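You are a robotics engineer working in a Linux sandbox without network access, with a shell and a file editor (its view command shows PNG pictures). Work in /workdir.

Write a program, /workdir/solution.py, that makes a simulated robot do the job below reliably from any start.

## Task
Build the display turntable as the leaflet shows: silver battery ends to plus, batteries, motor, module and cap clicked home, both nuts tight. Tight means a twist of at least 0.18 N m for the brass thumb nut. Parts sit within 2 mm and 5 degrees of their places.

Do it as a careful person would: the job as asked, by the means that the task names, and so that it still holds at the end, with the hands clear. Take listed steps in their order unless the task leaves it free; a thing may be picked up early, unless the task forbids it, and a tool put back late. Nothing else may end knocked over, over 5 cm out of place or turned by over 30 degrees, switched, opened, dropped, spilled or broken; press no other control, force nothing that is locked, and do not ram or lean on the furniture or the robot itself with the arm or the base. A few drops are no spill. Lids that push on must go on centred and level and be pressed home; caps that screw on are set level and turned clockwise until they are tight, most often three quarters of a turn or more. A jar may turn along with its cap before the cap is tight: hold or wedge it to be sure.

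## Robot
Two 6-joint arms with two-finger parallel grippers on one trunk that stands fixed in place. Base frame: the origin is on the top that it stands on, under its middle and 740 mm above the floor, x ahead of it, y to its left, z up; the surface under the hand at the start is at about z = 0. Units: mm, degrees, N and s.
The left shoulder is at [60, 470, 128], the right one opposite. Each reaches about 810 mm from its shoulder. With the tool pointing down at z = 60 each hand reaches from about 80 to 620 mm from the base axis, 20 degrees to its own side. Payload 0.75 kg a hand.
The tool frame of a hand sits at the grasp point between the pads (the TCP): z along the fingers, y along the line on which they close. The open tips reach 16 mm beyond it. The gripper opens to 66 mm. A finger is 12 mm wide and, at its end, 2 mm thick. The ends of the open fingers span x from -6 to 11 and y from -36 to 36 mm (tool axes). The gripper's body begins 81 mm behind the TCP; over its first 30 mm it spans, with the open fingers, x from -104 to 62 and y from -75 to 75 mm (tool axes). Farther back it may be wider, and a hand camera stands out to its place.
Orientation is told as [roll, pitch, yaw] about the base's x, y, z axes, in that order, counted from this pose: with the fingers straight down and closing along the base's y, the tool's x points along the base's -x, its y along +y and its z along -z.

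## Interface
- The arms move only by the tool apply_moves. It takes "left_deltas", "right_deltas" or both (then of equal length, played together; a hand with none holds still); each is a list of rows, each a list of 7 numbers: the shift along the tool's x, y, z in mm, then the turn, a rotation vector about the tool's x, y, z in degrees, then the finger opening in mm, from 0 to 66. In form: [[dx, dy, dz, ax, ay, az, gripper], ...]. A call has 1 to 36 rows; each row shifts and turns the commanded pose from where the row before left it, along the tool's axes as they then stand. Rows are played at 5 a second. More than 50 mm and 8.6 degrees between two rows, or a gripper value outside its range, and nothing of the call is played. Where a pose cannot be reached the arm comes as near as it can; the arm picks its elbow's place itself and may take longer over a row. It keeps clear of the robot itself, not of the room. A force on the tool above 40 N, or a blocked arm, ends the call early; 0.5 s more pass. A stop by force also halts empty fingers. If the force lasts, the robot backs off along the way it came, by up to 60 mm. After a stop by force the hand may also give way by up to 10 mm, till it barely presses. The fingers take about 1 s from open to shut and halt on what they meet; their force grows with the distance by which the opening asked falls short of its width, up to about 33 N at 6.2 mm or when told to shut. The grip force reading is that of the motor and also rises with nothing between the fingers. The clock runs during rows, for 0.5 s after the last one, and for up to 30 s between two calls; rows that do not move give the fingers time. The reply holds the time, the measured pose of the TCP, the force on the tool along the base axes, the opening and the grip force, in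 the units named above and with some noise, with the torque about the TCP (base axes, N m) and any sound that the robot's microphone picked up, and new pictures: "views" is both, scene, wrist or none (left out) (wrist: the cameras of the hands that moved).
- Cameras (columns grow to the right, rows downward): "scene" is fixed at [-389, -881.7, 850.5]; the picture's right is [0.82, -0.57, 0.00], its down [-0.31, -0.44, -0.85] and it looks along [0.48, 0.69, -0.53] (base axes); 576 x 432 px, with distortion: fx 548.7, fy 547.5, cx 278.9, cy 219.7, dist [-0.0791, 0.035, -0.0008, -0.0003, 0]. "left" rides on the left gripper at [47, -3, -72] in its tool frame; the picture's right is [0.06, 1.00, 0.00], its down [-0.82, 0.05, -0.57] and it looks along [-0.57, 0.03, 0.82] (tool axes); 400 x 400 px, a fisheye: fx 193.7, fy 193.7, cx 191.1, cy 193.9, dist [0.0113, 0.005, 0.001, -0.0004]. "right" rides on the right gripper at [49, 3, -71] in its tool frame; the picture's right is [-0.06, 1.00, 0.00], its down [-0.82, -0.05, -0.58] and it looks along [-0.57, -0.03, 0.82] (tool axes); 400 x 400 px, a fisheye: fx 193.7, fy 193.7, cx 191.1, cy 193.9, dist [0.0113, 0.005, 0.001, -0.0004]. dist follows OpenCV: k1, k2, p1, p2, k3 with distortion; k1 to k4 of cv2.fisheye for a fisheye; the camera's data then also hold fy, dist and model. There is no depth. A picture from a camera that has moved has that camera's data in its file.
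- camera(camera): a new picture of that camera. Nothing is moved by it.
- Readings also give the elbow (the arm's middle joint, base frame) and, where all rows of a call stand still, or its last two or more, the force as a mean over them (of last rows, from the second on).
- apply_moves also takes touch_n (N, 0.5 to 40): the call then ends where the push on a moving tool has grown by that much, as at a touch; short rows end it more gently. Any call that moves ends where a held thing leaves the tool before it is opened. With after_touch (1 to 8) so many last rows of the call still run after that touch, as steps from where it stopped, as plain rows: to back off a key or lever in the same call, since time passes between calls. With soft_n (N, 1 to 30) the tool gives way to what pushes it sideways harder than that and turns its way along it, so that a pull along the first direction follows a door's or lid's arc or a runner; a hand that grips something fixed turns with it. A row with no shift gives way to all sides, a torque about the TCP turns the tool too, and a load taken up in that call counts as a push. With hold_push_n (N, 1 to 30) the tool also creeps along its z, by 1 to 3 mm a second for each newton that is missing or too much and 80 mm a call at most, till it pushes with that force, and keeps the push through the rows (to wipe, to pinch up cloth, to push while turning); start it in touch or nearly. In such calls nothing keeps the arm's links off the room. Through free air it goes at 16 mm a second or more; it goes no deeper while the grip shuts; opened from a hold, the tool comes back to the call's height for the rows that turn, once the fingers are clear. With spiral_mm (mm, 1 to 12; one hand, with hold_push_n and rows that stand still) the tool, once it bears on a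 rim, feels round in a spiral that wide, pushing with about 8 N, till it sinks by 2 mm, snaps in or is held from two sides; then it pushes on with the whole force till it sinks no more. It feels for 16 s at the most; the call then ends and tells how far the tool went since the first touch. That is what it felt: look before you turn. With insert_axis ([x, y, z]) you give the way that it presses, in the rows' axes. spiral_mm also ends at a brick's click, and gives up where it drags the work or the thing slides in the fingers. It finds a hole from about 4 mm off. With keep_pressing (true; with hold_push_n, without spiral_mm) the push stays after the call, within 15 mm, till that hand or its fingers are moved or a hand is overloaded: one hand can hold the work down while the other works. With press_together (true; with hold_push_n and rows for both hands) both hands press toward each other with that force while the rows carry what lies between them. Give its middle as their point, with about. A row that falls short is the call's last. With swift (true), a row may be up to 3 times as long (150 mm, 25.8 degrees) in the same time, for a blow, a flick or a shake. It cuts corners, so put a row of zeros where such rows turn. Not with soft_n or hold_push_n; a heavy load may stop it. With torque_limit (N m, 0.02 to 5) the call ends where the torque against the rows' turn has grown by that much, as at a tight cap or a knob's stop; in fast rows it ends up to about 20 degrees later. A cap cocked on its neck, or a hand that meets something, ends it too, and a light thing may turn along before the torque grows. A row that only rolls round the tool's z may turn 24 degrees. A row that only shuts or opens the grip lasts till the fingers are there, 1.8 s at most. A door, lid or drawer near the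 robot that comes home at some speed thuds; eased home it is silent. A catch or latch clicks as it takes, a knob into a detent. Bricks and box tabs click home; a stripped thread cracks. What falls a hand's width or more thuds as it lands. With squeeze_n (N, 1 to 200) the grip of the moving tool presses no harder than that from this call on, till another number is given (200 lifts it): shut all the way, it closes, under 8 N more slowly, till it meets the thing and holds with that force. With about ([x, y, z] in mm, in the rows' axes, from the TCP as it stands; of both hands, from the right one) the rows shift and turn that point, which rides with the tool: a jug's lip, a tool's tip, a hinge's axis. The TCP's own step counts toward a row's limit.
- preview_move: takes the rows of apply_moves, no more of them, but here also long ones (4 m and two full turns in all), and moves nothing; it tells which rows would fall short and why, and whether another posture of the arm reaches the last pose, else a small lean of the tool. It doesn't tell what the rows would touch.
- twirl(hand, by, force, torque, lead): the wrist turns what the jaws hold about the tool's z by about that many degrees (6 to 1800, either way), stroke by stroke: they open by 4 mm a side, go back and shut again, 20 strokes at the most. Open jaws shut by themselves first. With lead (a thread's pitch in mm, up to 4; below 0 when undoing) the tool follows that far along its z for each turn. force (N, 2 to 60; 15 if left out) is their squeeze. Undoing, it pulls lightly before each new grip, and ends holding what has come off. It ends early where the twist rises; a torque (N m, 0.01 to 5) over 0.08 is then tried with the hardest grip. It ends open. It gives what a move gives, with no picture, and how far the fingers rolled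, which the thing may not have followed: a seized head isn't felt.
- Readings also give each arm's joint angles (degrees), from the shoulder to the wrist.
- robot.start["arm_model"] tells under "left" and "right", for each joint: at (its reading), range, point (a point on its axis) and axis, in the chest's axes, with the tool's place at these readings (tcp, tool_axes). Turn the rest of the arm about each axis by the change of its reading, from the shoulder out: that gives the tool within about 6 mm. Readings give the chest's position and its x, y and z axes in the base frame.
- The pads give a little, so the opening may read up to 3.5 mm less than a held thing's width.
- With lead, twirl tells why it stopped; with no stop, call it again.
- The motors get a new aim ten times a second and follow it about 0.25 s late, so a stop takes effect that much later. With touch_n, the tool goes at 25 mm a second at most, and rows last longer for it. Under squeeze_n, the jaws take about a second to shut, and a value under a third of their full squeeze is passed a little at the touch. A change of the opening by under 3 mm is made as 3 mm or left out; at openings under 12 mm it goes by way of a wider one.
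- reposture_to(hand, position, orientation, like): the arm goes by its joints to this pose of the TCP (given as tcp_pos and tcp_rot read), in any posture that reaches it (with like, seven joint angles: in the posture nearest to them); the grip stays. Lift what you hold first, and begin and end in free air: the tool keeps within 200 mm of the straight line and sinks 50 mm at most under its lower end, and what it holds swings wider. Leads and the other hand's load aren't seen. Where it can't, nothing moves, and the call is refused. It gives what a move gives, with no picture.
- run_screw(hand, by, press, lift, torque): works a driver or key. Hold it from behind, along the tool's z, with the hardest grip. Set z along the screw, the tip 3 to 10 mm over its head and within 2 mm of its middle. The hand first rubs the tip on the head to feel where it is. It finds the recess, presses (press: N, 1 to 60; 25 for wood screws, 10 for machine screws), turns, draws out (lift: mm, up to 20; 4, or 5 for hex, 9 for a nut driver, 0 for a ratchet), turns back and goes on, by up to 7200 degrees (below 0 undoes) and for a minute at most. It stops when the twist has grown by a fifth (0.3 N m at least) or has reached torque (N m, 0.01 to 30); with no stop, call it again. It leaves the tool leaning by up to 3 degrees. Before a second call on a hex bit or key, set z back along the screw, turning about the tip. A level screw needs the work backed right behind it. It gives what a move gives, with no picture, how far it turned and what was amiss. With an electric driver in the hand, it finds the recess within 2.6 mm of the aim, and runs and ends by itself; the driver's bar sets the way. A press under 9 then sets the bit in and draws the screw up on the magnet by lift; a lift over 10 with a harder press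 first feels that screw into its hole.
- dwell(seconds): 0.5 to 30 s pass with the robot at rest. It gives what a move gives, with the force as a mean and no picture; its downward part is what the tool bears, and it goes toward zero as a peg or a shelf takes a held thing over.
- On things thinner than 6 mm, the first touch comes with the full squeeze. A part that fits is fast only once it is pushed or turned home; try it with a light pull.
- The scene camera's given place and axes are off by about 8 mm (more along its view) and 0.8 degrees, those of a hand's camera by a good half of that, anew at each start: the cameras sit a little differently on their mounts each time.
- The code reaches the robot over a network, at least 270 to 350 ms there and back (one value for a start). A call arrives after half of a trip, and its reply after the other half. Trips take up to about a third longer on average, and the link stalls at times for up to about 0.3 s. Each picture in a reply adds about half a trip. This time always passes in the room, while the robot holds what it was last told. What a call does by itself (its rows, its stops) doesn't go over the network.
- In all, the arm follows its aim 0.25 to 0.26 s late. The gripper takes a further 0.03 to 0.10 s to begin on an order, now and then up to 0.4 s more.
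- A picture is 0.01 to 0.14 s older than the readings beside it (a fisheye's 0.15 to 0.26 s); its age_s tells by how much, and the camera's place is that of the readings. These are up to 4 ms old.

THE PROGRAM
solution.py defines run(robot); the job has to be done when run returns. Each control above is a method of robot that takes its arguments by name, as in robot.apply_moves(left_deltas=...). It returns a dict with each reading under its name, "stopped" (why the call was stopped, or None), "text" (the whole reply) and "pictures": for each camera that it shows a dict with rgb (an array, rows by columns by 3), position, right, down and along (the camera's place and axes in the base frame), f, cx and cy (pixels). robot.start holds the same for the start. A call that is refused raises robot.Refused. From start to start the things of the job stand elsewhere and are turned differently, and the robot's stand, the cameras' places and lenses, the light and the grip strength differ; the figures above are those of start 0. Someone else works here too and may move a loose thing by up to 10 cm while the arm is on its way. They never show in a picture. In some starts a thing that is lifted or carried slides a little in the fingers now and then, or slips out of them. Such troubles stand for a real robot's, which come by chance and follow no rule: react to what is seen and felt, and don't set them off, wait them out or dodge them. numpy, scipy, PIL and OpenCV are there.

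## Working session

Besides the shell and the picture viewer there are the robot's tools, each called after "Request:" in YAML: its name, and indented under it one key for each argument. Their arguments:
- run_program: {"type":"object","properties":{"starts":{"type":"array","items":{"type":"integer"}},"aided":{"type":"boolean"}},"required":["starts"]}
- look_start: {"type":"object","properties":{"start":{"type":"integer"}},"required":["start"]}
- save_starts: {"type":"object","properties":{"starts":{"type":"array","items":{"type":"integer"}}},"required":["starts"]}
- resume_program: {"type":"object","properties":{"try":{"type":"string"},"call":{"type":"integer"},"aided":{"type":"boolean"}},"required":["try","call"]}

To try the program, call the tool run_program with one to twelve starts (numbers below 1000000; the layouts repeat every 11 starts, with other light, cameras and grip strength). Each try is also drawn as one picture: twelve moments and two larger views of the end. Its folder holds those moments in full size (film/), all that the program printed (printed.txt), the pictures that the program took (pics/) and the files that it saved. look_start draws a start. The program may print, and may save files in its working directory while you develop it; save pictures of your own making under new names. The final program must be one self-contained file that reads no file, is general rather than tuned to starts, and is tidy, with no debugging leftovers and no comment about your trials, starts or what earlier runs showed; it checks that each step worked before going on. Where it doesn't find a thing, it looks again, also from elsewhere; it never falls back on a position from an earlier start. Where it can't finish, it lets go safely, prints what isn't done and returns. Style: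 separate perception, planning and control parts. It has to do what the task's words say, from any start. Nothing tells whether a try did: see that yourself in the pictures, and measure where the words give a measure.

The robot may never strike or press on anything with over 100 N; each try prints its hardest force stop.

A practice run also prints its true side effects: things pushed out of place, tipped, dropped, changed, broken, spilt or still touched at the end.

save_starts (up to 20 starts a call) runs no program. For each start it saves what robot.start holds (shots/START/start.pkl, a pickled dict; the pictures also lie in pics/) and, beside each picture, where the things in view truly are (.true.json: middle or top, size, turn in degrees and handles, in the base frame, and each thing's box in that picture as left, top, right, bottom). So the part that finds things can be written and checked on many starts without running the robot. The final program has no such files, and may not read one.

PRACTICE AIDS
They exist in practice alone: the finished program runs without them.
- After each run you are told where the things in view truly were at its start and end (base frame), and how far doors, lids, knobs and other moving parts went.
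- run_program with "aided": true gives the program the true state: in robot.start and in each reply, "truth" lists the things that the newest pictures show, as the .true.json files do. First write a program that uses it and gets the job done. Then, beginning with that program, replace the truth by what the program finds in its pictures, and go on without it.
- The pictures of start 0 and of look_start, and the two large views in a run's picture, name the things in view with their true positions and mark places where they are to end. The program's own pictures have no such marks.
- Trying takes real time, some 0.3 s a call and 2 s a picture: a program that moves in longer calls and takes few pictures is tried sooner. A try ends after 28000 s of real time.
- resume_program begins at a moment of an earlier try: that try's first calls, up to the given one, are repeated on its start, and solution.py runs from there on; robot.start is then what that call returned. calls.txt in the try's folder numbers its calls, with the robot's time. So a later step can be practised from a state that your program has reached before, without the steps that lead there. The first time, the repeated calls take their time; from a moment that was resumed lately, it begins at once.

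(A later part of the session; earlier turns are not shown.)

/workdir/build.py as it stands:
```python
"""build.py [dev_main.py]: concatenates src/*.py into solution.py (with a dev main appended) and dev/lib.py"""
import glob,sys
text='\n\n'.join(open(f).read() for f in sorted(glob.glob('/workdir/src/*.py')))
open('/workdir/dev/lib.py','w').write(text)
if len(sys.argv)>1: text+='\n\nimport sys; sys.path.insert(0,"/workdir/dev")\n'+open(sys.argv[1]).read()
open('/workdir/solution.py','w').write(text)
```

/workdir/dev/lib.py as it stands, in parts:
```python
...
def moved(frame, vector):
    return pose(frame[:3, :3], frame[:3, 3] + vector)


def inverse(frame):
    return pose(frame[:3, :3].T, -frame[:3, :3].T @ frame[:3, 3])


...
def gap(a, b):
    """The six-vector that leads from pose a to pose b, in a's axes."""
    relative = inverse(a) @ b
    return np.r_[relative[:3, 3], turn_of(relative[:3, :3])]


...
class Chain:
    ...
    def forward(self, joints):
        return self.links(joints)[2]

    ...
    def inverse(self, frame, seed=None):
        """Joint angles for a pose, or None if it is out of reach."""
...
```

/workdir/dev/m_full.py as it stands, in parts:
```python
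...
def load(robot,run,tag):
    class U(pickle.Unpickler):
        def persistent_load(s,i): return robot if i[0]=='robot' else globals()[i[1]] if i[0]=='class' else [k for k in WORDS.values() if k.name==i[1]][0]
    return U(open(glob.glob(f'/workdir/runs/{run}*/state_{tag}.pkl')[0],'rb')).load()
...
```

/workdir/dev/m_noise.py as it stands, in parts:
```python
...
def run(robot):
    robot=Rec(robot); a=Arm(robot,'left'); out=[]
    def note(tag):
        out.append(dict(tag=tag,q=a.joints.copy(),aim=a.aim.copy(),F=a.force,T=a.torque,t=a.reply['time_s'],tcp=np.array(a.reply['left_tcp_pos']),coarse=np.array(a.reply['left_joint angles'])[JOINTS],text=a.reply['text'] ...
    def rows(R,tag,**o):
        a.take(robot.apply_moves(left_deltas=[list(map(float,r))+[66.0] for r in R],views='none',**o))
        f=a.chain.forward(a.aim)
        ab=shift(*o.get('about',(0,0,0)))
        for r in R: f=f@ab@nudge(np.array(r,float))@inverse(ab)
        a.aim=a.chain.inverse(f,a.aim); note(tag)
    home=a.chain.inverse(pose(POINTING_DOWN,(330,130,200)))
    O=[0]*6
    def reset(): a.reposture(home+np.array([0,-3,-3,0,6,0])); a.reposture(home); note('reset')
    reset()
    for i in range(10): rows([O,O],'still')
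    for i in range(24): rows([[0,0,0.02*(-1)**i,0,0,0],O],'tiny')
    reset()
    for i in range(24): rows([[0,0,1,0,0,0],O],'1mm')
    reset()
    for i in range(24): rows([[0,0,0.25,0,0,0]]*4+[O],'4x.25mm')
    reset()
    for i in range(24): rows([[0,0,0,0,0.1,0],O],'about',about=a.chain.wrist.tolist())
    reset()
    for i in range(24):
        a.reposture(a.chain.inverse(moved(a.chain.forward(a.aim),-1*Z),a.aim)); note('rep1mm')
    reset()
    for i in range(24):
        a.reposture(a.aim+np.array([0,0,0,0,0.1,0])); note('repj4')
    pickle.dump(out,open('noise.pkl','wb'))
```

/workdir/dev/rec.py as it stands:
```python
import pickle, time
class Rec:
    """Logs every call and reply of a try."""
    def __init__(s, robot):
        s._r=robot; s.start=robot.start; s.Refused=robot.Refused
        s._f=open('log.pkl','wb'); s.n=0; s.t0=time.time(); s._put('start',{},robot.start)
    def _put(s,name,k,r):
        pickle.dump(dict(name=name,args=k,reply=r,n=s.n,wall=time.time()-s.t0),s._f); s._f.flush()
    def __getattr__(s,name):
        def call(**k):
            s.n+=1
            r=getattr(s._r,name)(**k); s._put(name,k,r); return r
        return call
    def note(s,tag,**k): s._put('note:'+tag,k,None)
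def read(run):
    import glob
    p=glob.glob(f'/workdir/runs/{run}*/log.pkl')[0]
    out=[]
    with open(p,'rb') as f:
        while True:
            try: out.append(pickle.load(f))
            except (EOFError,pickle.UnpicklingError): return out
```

```bash
cd /workdir/dev; cat > t52.py <<'EOF'
import pickle,sys,numpy as np
O=pickle.load(open(f'/workdir/runs/{sys.argv[1]}/noise.pkl','rb'))
f=lambda v:' '.join(f'{x:5.2f}' for x in v)
n=0
for p,e in zip(O,O[1:]):
    n=n+1 if p['tag']==e['tag'] else 0
    if n<int(sys.argv[2]): print(f"{e['tag']:8s}",'dt %.1f'%(e['t']-p['t']),'dq',f((e['q']-p['q'])[:5]),'| lead',f((e['aim']-e['q'])),'| dp',' '.join(f'{x:4.1f}' for x in e['tcp']-p['tcp']),'| F',' '.join(f'{x:4.1f}' for x in e['F']))
print(O[0]['text'])
EOF
python3 t52.py 033_start17 15
```

```text
still    dt 1.3 dq -0.05  0.11  0.01 -0.00 -0.12 | lead -0.38 -0.31 -0.22  0.01  0.03 -0.28 | dp  0.6 -0.2 -0.9 | F  0.1 -1.1  3.4
still    dt 1.2 dq -0.02 -0.03  0.10 -0.00 -0.07 | lead -0.36 -0.28 -0.33  0.01  0.10 -0.26 | dp  0.0  0.2 -0.3 | F  0.2 -1.2  3.0
still    dt 1.3 dq -0.01 -0.01  0.08 -0.00 -0.06 | lead -0.35 -0.26 -0.41  0.01  0.17 -0.25 | dp  0.0  0.1 -0.3 | F -0.4 -0.9  2.4
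still    dt 1.3 dq  0.01  0.05 -0.04 -0.06  0.06 | lead -0.36 -0.32 -0.37  0.07  0.10 -0.26 | dp  0.1  0.1 -0.2 | F -0.0 -0.6  2.3
still    dt 1.2 dq -0.04  0.03  0.01  0.08  0.02 | lead -0.32 -0.34 -0.38 -0.00  0.09 -0.22 | dp  0.0  0.1 -0.3 | F -0.0 -0.7  2.0
still    dt 1.3 dq -0.01  0.01  0.02  0.00 -0.03 | lead -0.31 -0.36 -0.40 -0.01  0.12 -0.31 | dp  0.1  0.0 -0.2 | F -0.3 -0.3  1.9
still    dt 1.3 dq  0.01  0.05 -0.04 -0.06  0.06 | lead -0.32 -0.41 -0.36  0.06  0.05 -0.32 | dp  0.1  0.1 -0.2 | F -0.5 -0.3  1.8
still    dt 1.2 dq -0.01 -0.02  0.06 -0.00 -0.05 | lead -0.31 -0.40 -0.42  0.06  0.10 -0.31 | dp  0.0  0.1 -0.2 | F -0.3 -0.2  1.7
still    dt 1.3 dq  0.02 -0.03  0.04  0.00 -0.01 | lead -0.33 -0.37 -0.46  0.06  0.11 -0.33 | dp -0.2  0.0  0.0 | F -0.7 -0.0  1.9
still    dt 1.3 dq -0.02 -0.00  0.04 -0.00 -0.04 | lead -0.31 -0.37 -0.50  0.06  0.15 -0.31 | dp  0.1  0.1 -0.2 | F -0.7 -0.2  1.5
tiny     dt 1.3 dq -0.01  0.10 -0.11  0.02  0.15 | lead -0.30 -0.47 -0.39  0.04 -0.00 -0.30 | dp  0.0  0.0 -0.2 | F -0.6  0.0  1.5
tiny     dt 1.2 dq -0.01 -0.02  0.04 -0.00 -0.03 | lead -0.30 -0.46 -0.43  0.04  0.03 -0.29 | dp  0.0  0.1 -0.1 | F -0.6  0.1  1.2
tiny     dt 1.2 dq  0.00  0.00  0.07  0.00 -0.08 | lead -0.30 -0.46 -0.50  0.04  0.10 -0.29 | dp  0.0  0.0 -0.4 | F -0.5  0.4  1.0
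tiny     dt 1.3 dq -0.01 -0.02  0.04 -0.00 -0.03 | lead -0.29 -0.44 -0.55  0.04  0.13 -0.28 | dp  0.0  0.1 -0.1 | F -0.7  0.3  1.0
tiny     dt 1.2 dq -0.01 -0.02  0.04 -0.00 -0.03 | lead -0.28 -0.43 -0.58  0.04  0.15 -0.28 | dp  0.0  0.1 -0.1 | F -0.8  0.4  1.1
tiny     dt 1.3 dq -0.01  0.01  0.02 -0.00 -0.03 | lead -0.27 -0.44 -0.61  0.04  0.19 -0.27 | dp  0.1  0.0 -0.2 | F -0.9  0.2  0.8
tiny     dt 1.2 dq  0.02  0.04 -0.04 -0.06  0.08 | lead -0.29 -0.48 -0.56  0.10  0.11 -0.29 | dp  0.0  0.1 -0.1 | F -0.4  0.2  0.8
tiny     dt 1.2 dq -0.02 -0.00  0.02 -0.00 -0.02 | lead -0.27 -0.48 -0.59  0.10  0.13 -0.27 | dp  0.1  0.1 -0.1 | F -0.8  0.6  1.1
tiny     dt 1.3 dq -0.01  0.01 -0.00 -0.00 -0.01 | lead -0.26 -0.49 -0.59  0.10  0.14 -0.26 | dp  0.1  0.0 -0.1 | F -0.7  0.3  0.8
tiny     dt 1.3 dq -0.01 -0.02  0.04 -0.00 -0.03 | lead -0.25 -0.48 -0.63  0.10  0.17 -0.25 | dp  0.0  0.1 -0.1 | F -0.9  0.5  0.9
tiny     dt 1.2 dq  0.00  0.00  0.02  0.00 -0.02 | lead -0.25 -0.48 -0.65  0.10  0.19 -0.25 | dp  0.0  0.0 -0.1 | F -0.6  0.2  0.8
tiny     dt 1.3 dq -0.02 -0.00  0.02 -0.00 -0.02 | lead -0.23 -0.47 -0.67  0.10  0.21 -0.23 | dp  0.1  0.1 -0.1 | F -0.9  0.7  0.7
tiny     dt 1.3 dq -0.04  0.05 -0.05  0.08  0.06 | lead -0.20 -0.52 -0.62  0.02  0.14 -0.19 | dp  0.0  0.0 -0.1 | F -0.7  0.4  0.2
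tiny     dt 1.2 dq  0.00  0.00  0.00  0.00  0.00 | lead -0.20 -0.52 -0.63  0.02  0.15 -0.19 | dp  0.0  0.0  0.0 | F -0.6  0.5  0.7
tiny     dt 1.4 dq -0.02 -0.00  0.00 -0.00 -0.00 | lead -0.18 -0.52 -0.63  0.02  0.14 -0.18 | dp  0.1  0.1  0.0 | F -0.8  0.6  0.6
reset    dt 2.3 dq  0.01 -0.28 -0.61 -0.00  0.25 | lead -0.18 -0.29 -0.04  0.09 -0.11 -0.18 | dp  0.6 -0.8  5.3 | F  1.0 -0.6  3.1
1mm      dt 1.2 dq -0.01 -0.04  0.47  0.00 -0.44 | lead -0.17 -0.25 -0.33  0.09  0.14 -0.17 | dp -0.1  0.2 -2.2 | F  0.4 -0.4  3.0
1mm      dt 1.3 dq  0.00 -0.03  0.10 -0.00 -0.07 | lead -0.17 -0.22 -0.24  0.09  0.02 -0.17 | dp -0.1  0.1 -0.3 | F -0.5 -1.4  3.4
1mm      dt 1.2 dq -0.02  0.17  0.06 -0.00 -0.23 | lead -0.15 -0.38 -0.11  0.09  0.06 -0.15 | dp  0.6 -0.5 -1.6 | F  0.4 -1.2  3.5
1mm      dt 1.3 dq  0.00 -0.03  0.10  0.00 -0.07 | lead -0.15 -0.35 -0.03  0.09 -0.06 -0.15 | dp -0.1  0.1 -0.3 | F  0.5 -1.1  2.7
1mm      dt 1.2 dq -0.01  0.10  0.16 -0.00 -0.26 | lead -0.15 -0.44 -0.01  0.09  0.01 -0.15 | dp  0.3 -0.3 -1.6 | F  1.1 -0.8  2.9
1mm      dt 1.3 dq  0.04  0.01  0.31 -0.05 -0.10 | lead -0.19 -0.45 -0.13  0.14 -0.07 -0.19 | dp -0.6  0.5 -1.7 | F -0.8  0.2  1.3
1mm      dt 1.2 dq -0.04  0.02  0.18 -0.02 -0.34 | lead -0.15 -0.46 -0.13  0.15  0.08 -0.16 | dp  0.6 -0.2 -1.1 | F  0.8 -1.5  4.0
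1mm      dt 1.2 dq -0.04  0.03  0.01  0.08  0.02 | lead -0.11 -0.49  0.04  0.08 -0.13 -0.11 | dp  0.0  0.1 -0.3 | F  1.0 -0.9  3.5
1mm      dt 1.3 dq  0.04  0.01  0.41 -0.06 -0.34 | lead -0.15 -0.49 -0.19  0.14  0.02 -0.15 | dp -0.3  0.2 -2.2 | F  2.1 -2.5  3.4
1mm      dt 1.2 dq -0.02  0.02  0.03  0.06 -0.13 | lead -0.12 -0.50 -0.04  0.07 -0.04 -0.13 | dp  0.2 -0.3 -0.3 | F  1.4 -0.5  2.5
1mm      dt 1.2 dq -0.00 -0.03  0.52  0.02 -0.35 | lead -0.12 -0.46 -0.39  0.06  0.13 -0.12 | dp -0.5  0.6 -2.5 | F  0.0 -0.8  0.9
1mm      dt 1.3 dq  0.03 -0.01  0.06 -0.08 -0.11 | lead -0.15 -0.44 -0.27  0.14  0.05 -0.16 | dp  0.1 -0.1 -0.2 | F  0.1 -0.7  2.2
1mm      dt 1.5 dq -0.02 -0.00  0.12  0.06 -0.19 | lead -0.13 -0.42 -0.21  0.07  0.05 -0.13 | dp  0.1 -0.2 -0.6 | F  1.6 -1.7  3.5
1mm      dt 1.2 dq -0.01  0.02  0.03 -0.00 -0.05 | lead -0.12 -0.43 -0.07  0.08 -0.08 -0.12 | dp  0.1  0.0 -0.3 | F  0.1 -1.0  2.9
1mm      dt 1.3 dq -0.00  0.02  0.34 -0.06 -0.28 | lead -0.12 -0.44 -0.23  0.14  0.01 -0.12 | dp  0.0  0.4 -1.9 | F  0.7 -0.6  2.5
reset    dt 2.4 dq -0.04 -0.44 -4.24 -0.00  4.68 | lead -0.10 -0.21 -0.23  0.15 -0.07 -0.10 | dp -0.2  0.7 25.5 | F  0.6 -0.5  2.9
4x.25mm  dt 1.8 dq -0.00  0.13  0.04  0.06 -0.25 | lead -0.10 -0.34 -0.09  0.09 -0.02 -0.10 | dp  0.4 -0.8 -1.2 | F  0.3 -0.6  1.8
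4x.25mm  dt 1.9 dq -0.00  0.03  0.42  0.02 -0.31 | lead -0.10 -0.36 -0.32  0.08  0.10 -0.10 | dp -0.3  0.3 -2.4 | F  1.3 -0.9  3.0
4x.25mm  dt 1.9 dq -0.00  0.03  0.03 -0.00 -0.06 | lead -0.09 -0.39 -0.16  0.08 -0.03 -0.10 | dp  0.1 -0.1 -0.4 | F  0.0 -0.6  2.6
4x.25mm  dt 1.8 dq  0.01 -0.01  0.07  0.00 -0.06 | lead -0.10 -0.37 -0.05  0.08 -0.15 -0.11 | dp -0.1  0.0 -0.3 | F -0.1 -0.2  2.6
4x.25mm  dt 1.8 dq -0.06  0.00  0.34  0.02 -0.20 | lead -0.04 -0.37 -0.21  0.06 -0.14 -0.04 | dp  0.0  0.7 -1.8 | F -0.2 -0.6  1.9
4x.25mm  dt 1.8 dq  0.01  0.03  0.03 -0.02 -0.20 | lead -0.05 -0.40 -0.06  0.08 -0.12 -0.05 | dp  0.4 -0.5 -0.4 | F  1.7 -2.2  2.6
4x.25mm  dt 1.9 dq  0.08  0.02  0.04 -0.06  0.01 | lead -0.13 -0.42  0.08  0.14 -0.33 -0.13 | dp -0.4 -0.1 -0.4 | F  2.0 -1.3  2.4
4x.25mm  dt 1.9 dq -0.04 -0.01  0.09  0.06 -0.16 | lead -0.08 -0.40  0.17  0.08 -0.35 -0.09 | dp  0.2 -0.1 -0.4 | F -0.2 -0.8  3.1
4x.25mm  dt 1.9 dq  0.01 -0.03  0.41 -0.06 -0.30 | lead -0.09 -0.36 -0.06  0.14 -0.24 -0.10 | dp -0.2  0.5 -1.9 | F  0.1 -0.1  2.4
4x.25mm  dt 1.8 dq -0.00  0.07  0.01  0.06 -0.16 | lead -0.09 -0.42  0.11  0.08 -0.27 -0.09 | dp  0.2 -0.6 -0.6 | F  2.4 -1.6  2.2
4x.25mm  dt 1.9 dq  0.01  0.03  0.04 -0.06  0.01 | lead -0.10 -0.44  0.25  0.14 -0.47 -0.11 | dp  0.0  0.2 -0.4 | F  1.4 -1.6  2.9
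4x.25mm  dt 1.8 dq -0.08  0.01  0.33  0.08 -0.28 | lead -0.03 -0.44  0.10  0.06 -0.38 -0.03 | dp  0.1  0.4 -1.8 | F  2.2 -2.2  2.2
4x.25mm  dt 2.0 dq  0.04 -0.01  0.19  0.00 -0.18 | lead -0.06 -0.42  0.09  0.06 -0.39 -0.07 | dp -0.3 -0.1 -0.9 | F  1.5 -2.1  2.0
4x.25mm  dt 1.9 dq  0.03  0.06 -0.03 -0.06  0.05 | lead -0.09 -0.47  0.30  0.12 -0.62 -0.10 | dp  0.0  0.0 -0.3 | F -0.4 -0.1  1.8
4x.25mm  dt 1.9 dq  0.01 -0.00  0.06  0.06 -0.14 | lead -0.11 -0.46  0.41  0.06 -0.67 -0.11 | dp -0.1 -0.4 -0.3 | F -1.7  0.6  1.8
reset    dt 2.4 dq  0.02 -0.20 -3.67 -0.02  3.73 | lead -0.07 -0.44  0.04 -0.00 -0.24 -0.16 | dp  0.3 -0.5 20.7 | F  0.8 -1.3  3.9
about    dt 1.3 dq -0.03  0.01  0.04 -0.00 -0.05 | lead -0.04 -0.45  0.00  0.07 -0.13 -0.14 | dp  0.2  0.1 -0.3 | F  0.1  0.1  3.8
about    dt 1.3 dq -0.04 -0.05  0.33  0.08 -0.21 | lead  0.00 -0.40 -0.33  0.08  0.14 -0.10 | dp -0.3  0.4 -1.3 | F  1.8 -0.5  2.9
about    dt 1.3 dq  0.03  0.03 -0.00 -0.06  0.05 | lead -0.03 -0.43 -0.32  0.22  0.15 -0.13 | dp -0.1  0.1 -0.2 | F  1.1 -0.4  2.3
about    dt 1.3 dq -0.01  0.05  0.09  0.16 -0.01 | lead -0.02 -0.47 -0.41  0.14  0.23 -0.11 | dp -0.5 -0.1 -0.8 | F  0.1  1.5  1.1
about    dt 1.4 dq  0.03 -0.00  0.01  0.10  0.20 | lead -0.05 -0.47 -0.42  0.12  0.09 -0.14 | dp -0.9  0.2  0.0 | F -1.0  3.0 -0.6
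about    dt 1.2 dq -0.03  0.03 -0.03  0.08  0.06 | lead -0.03 -0.50 -0.39  0.12  0.09 -0.12 | dp -0.1  0.0 -0.1 | F -1.6  2.5  0.1
about    dt 1.2 dq -0.01  0.02 -0.01  0.09  0.19 | lead -0.02 -0.52 -0.38  0.10 -0.03 -0.11 | dp -0.6  0.3 -0.1 | F -2.2  2.1 -0.1
about    dt 1.3 dq  0.00  0.00  0.02  0.00 -0.02 | lead -0.02 -0.52 -0.40  0.18  0.05 -0.11 | dp  0.0  0.0 -0.1 | F -0.8  2.1  0.0
about    dt 1.3 dq  0.03  0.06 -0.06 -0.06  0.08 | lead -0.05 -0.58 -0.34  0.32  0.03 -0.14 | dp  0.0  0.0 -0.1 | F -1.6  1.6 -0.4
about    dt 1.2 dq  0.00 -0.03  0.06  0.00 -0.03 | lead -0.05 -0.55 -0.40  0.40  0.12 -0.14 | dp -0.1  0.1 -0.1 | F  1.1 -2.0  1.7
about    dt 1.3 dq -0.07 -0.02  0.05  0.23  0.15 | lead  0.02 -0.53 -0.45  0.24  0.03 -0.07 | dp -0.7  0.4 -0.1 | F -1.9  1.2  0.6
about    dt 1.2 dq  0.04  0.04 -0.03 -0.06  0.06 | lead -0.02 -0.58 -0.43  0.38  0.03 -0.10 | dp -0.1  0.0 -0.2 | F -1.2  1.6  0.6
about    dt 1.2 dq -0.03 -0.00  0.05  0.58  0.03 | lead  0.01 -0.57 -0.48 -0.11  0.07 -0.07 | dp -1.6 -0.9 -0.2 | F -1.0  0.9 -0.6
about    dt 1.4 dq  0.03  0.06 -0.06 -0.06  0.08 | lead -0.02 -0.63 -0.41  0.02  0.05 -0.10 | dp  0.0  0.0 -0.1 | F -1.3  1.9 -0.6
about    dt 1.2 dq  0.00  0.00  0.00  0.00  0.00 | lead -0.02 -0.63 -0.41  0.10  0.11 -0.10 | dp  0.0  0.0  0.0 | F -1.6  0.8  0.2
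reset    dt 2.3 dq  0.02 -0.49 -0.12 -1.51 -1.35 | lead -0.05 -0.25 -0.23 -0.21 -0.06 -0.14 | dp  6.8 -0.4  4.1 | F  0.6 -0.1  2.9
rep1mm   dt 1.1 dq -0.01  0.09 -0.02 -0.00 -0.07 | lead -0.04 -0.34 -0.03 -0.21 -0.18 -0.14 | dp  0.3 -0.3 -0.6 | F  1.1 -0.6  3.2
rep1mm   dt 1.1 dq -0.03 -0.01  0.34 -0.00 -0.33 | lead -0.01 -0.33 -0.18 -0.21 -0.04 -0.11 | dp  0.1  0.2 -1.7 | F  1.1 -1.0  2.1
rep1mm   dt 1.1 dq  0.02  0.04  0.06  0.00 -0.10 | lead -0.03 -0.36 -0.06 -0.21 -0.13 -0.13 | dp  0.0 -0.2 -0.6 | F  0.6 -1.4  3.3
rep1mm   dt 1.0 dq -0.05  0.01  0.12 -0.00 -0.13 | lead  0.02 -0.36  0.01 -0.21 -0.19 -0.08 | dp  0.3  0.2 -0.7 | F  1.0 -1.4  2.7
rep1mm   dt 1.0 dq  0.02  0.01  0.29  0.00 -0.30 | lead -0.00 -0.37 -0.09 -0.21 -0.08 -0.09 | dp -0.1 -0.1 -1.6 | F  0.4 -1.1  3.0
rep1mm   dt 1.1 dq  0.00  0.00  0.11  0.00 -0.11 | lead -0.00 -0.37 -0.02 -0.21 -0.16 -0.09 | dp  0.0  0.0 -0.6 | F  0.5 -1.4  3.1
rep1mm   dt 1.1 dq  0.01  0.10  0.12  0.00 -0.22 | lead -0.01 -0.47  0.04 -0.21 -0.12 -0.11 | dp  0.2 -0.4 -1.4 | F  0.9 -0.6  2.9
rep1mm   dt 1.0 dq  0.00 -0.03  0.10  0.00 -0.07 | lead -0.02 -0.43  0.13 -0.21 -0.24 -0.11 | dp -0.1  0.1 -0.3 | F  0.6  0.6  3.4
rep1mm   dt 1.2 dq  0.01  0.04  0.36 -0.06 -0.32 | lead -0.03 -0.47 -0.05 -0.14 -0.11 -0.12 | dp  0.0  0.2 -2.2 | F  0.6 -0.7  3.0
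rep1mm   dt 1.2 dq -0.03  0.01  0.07  0.06 -0.15 | lead  0.00 -0.47  0.06 -0.21 -0.14 -0.09 | dp  0.2 -0.2 -0.4 | F  1.5 -0.5  2.9
rep1mm   dt 1.0 dq  0.01  0.03  0.36 -0.05 -0.17 | lead -0.01 -0.49 -0.11 -0.16 -0.16 -0.10 | dp -0.4  0.6 -2.1 | F  0.8 -1.9  1.7
rep1mm   dt 1.1 dq  0.00 -0.01  0.14 -0.02 -0.28 | lead -0.01 -0.48 -0.08 -0.14 -0.07 -0.10 | dp  0.3 -0.3 -0.7 | F  1.0 -1.5  3.2
rep1mm   dt 1.1 dq -0.00  0.00  0.05  0.00 -0.06 | lead -0.01 -0.47  0.05 -0.14 -0.20 -0.10 | dp  0.0  0.0 -0.3 | F  0.5 -1.2  1.3
rep1mm   dt 1.1 dq -0.03 -0.02  0.14  0.06 -0.20 | lead  0.02 -0.44  0.08 -0.21 -0.19 -0.07 | dp  0.1 -0.1 -0.6 | F  1.1 -1.8  3.0
rep1mm   dt 1.0 dq -0.01  0.05  0.26  0.02 -0.16 | lead  0.03 -0.48  0.00 -0.22 -0.21 -0.05 | dp -0.2  0.3 -1.7 | F  1.0 -1.4  1.5
reset    dt 2.4 dq -0.01 -0.34 -4.36 -0.00  4.70 | lead  0.01 -0.28 -0.12 -0.14 -0.23 -0.09 | dp -0.1  0.2 25.4 | F  0.9 -1.0  3.3
repj4    dt 1.0 dq  0.01  0.05  0.06  0.00 -0.11 | lead -0.00 -0.33 -0.18 -0.14 -0.02 -0.10 | dp  0.1 -0.2 -0.7 | F  0.2 -0.9  2.8
repj4    dt 1.1 dq -0.01 -0.02  0.06 -0.00 -0.05 | lead  0.01 -0.31 -0.24 -0.14  0.13 -0.09 | dp  0.0  0.1 -0.2 | F  0.8  0.1  2.6
repj4    dt 1.0 dq -0.00 -0.01  0.07 -0.06  0.02 | lead  0.01 -0.30 -0.31 -0.08  0.21 -0.08 | dp  0.0  0.4 -0.3 | F  1.6 -1.3  2.4
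repj4    dt 1.0 dq  0.03  0.09 -0.07 -0.06  0.06 | lead -0.01 -0.39 -0.24 -0.02  0.25 -0.11 | dp  0.1 -0.1 -0.3 | F -0.3  0.5  1.2
repj4    dt 1.1 dq  0.00 -0.03  0.08  0.00 -0.05 | lead -0.02 -0.36 -0.32 -0.02  0.40 -0.11 | dp -0.1  0.1 -0.2 | F  0.6  0.9  2.0
repj4    dt 1.0 dq -0.03  0.12  0.02  0.02  0.63 | lead  0.02 -0.48 -0.34 -0.04 -0.13 -0.07 | dp -1.2  1.8 -1.0 | F -1.3  1.2  0.8
repj4    dt 1.0 dq  0.01  0.09 -0.02  0.00 -0.07 | lead  0.00 -0.58 -0.32 -0.04  0.04 -0.09 | dp  0.2 -0.4 -0.6 | F  0.0 -1.6  1.6
repj4    dt 1.2 dq  0.00 -0.03  0.06  0.00 -0.03 | lead  0.00 -0.55 -0.38 -0.04  0.17 -0.09 | dp -0.1  0.1 -0.1 | F  2.0 -1.9  3.0
repj4    dt 1.0 dq  0.00 -0.02  0.21  0.00 -0.18 | lead  0.00 -0.53 -0.59 -0.04  0.45 -0.09 | dp -0.1  0.1 -0.9 | F  2.8 -4.2  2.4
repj4    dt 1.1 dq -0.01  0.04 -0.02  0.11  0.33 | lead  0.01 -0.56 -0.56 -0.15  0.22 -0.08 | dp -0.9  0.6 -0.1 | F -1.6  0.7 -0.3
repj4    dt 1.0 dq -0.03  0.02 -0.02  0.08  0.07 | lead  0.04 -0.58 -0.54 -0.23  0.25 -0.04 | dp -0.1  0.1  0.0 | F -1.0  0.8  0.6
repj4    dt 1.0 dq  0.03  0.06 -0.06 -0.06  0.08 | lead  0.01 -0.63 -0.48 -0.17  0.27 -0.07 | dp  0.0  0.0 -0.1 | F -1.0  0.5 -0.4
repj4    dt 1.1 dq  0.01  0.00  0.02 -0.07  0.56 | lead  0.01 -0.63 -0.50 -0.09 -0.19 -0.16 | dp -1.1  1.7  0.0 | F -4.5  4.8 -1.8
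repj4    dt 1.1 dq -0.02  0.02 -0.03  0.06 -0.07 | lead  0.03 -0.65 -0.47 -0.16 -0.03 -0.14 | dp  0.2 -0.3  0.0 | F -0.4  2.1  0.5
repj4    dt 1.0 dq  0.01 -0.07  0.08 -0.02 -0.15 | lead  0.02 -0.58 -0.55 -0.14  0.23 -0.15 | dp  0.1 -0.1  0.1 | F  1.8 -1.8  2.0
time_s: 3.2
left_tcp_pos: [327.0, 128.7, 197.4]
left_tcp_rot: [0.4, 0.3, -0.1]
left_force: [0.5, -0.9, 3.3]
left_torque: [-0.03, 0.09, 0.07]
left_gripper_width: 66.0
left_grasp_force: 0.0
left_joint angles: [51.9, 15.0, 0.0, 75.9, 0.0, 89.6, 51.8]
left_elbow: [143.0, 363.1, 402.1]
right_tcp_pos: [311.4, -279.9, 333.1]
right_tcp_rot: [-0.6, 0.8, 0.1]
right_force: [0.9, 1.4, 1.7]
right_torque: [-0.11, 0.03, -0.03]
right_gripper_width: 66.0
right_grasp_force: 0.1
right_joint angles: [37.1, -4.4, 0.0, 74.7, 0.1, 110.8, 36.9]
right_elbow: [88.9, -448.0, 432.0]
chest position: [-0.1, -0.1, 127.9]
chest axes: [[1.0, 0.0, 0.0], [0.0, 1.0, 0.0], [0.0, 0.0, 1.0]]
```

```bash
cd /workdir/dev; python3 - <<'EOF'
s=open('m_noise.py').read()
i=s.index("    reset()\n    for i in range(10)")
s=s[:i]+'''    def via(aims,tag,still=2):
        f=a.chain.forward(a.aim); R=[]
        for q in aims:
            g=a.chain.forward(q); R.append(gap(f,g)); f=g
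        rows(R+[O]*still,tag)
    E=np.eye(6)
    reset()
    for i in range(30): via([a.aim+0.06*E[4]],'j4')
    reset()
    for i in range(20): via([a.aim+0.1*E[5]],'j5')
    reset()
    for i in range(20): q=a.aim+0.06*E[4]; via([q+1.5*E[5],q],'j4+k5')
    reset()
    for i in range(20): q=a.aim+0.06*E[3]; via([q+1.5*E[5],q],'j3+k5')
    reset()
    for i in range(24): q=a.chain.inverse(moved(a.chain.forward(a.aim),-0.7*Z),a.aim); via([q+1.5*E[5],q],'z+k5')
    reset()
    for i in range(24): q=a.chain.inverse(moved(a.chain.forward(a.aim),-0.7*Z),a.aim); via([q],'z')
    reset()
    for i in range(16): q=a.chain.inverse(moved(a.chain.forward(a.aim),-3*Z),a.aim); via([q],'z3')
    pickle.dump(out,open('noise.pkl','wb'))
'''
open('m_noise.py','w').write(s)
EOF
cd ..; python3 build.py dev/m_noise.py
```

```text
(no output)
```

Request:
run_program:
  starts: [17]
  aided: true

```text
start 17: the program ran to its end; ended at 255 s after 168 calls; force stops 0; side effects: none; picture: runs/034_start17/film.png
truly, at the start (base frame, mm): white gear middle [205.0, -433.0, 17.0], turned 127.0 degrees; yellow gear middle [234.0, -191.0, 17.0], turned 45.0 degrees; blue gear middle [213.0, -310.0, 17.0], turned -90.0 degrees; red drive gear middle [342.0, -391.0, 39.0], turned -25.0 degrees; clear top plate middle [373.0, 235.0, 18.0], turned -90.0 degrees; steel ball middle [278.0, 359.0, 17.0], turned -75.0 degrees; steel ball middle [168.0, 334.0, 17.0], turned 150.0 degrees; steel ball middle [152.0, -33.0, 7.0], turned 77.0 degrees; black platter middle [368.0, -265.0, 19.0], turned -90.0 degrees; green battery middle [209.0, 267.0, 17.0], turned 175.0 degrees; green battery middle [225.0, 334.0, 17.0], turned 92.0 degrees; brass thumb nut middle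 [305.0, 97.0, 17.0], turned -41.0 degrees; brass thumb nut middle [200.0, -119.0, 17.0], turned 120.0 degrees; round motor middle [185.0, 88.0, 22.0], turned 16.0 degrees; speed module middle [179.0, 174.0, 19.0], turned 167.0 degrees; silver centre cap middle [457.0, -413.0, 17.0], turned 50.0 degrees
truly, at the end (base frame, mm): white gear middle [205.0, -433.0, 17.0], turned 127.0 degrees; yellow gear middle [234.0, -191.0, 17.0], turned 45.0 degrees; blue gear middle [213.0, -310.0, 17.0], turned -90.0 degrees; red drive gear middle [342.0, -391.0, 39.0], turned -25.0 degrees; clear top plate middle [373.0, 235.0, 18.0], turned -90.0 degrees; steel ball middle [278.0, 359.0, 17.0], turned -75.0 degrees; steel ball middle [168.0, 334.0, 17.0], turned 150.0 degrees; steel ball middle [152.0, -33.0, 7.0], turned 77.0 degrees; black platter middle [368.0, -265.0, 19.0], turned -90.0 degrees; green battery middle [209.0, 267.0, 17.0], turned 175.0 degrees; green battery middle [225.0, 334.0, 17.0], turned 92.0 degrees; brass thumb nut middle [305.0, 97.0, 17.0], turned -41.0 degrees; brass thumb nut middle [200.0, -119.0, 17.0], turned 120.0 degrees; round motor middle [185.0, 88.0, 22.0], turned 16.0 degrees; speed module middle [179.0, 174.0, 19.0], turned 167.0 degrees; silver centre cap middle [457.0, -413.0, 17.0], turned 50.0 degrees
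```

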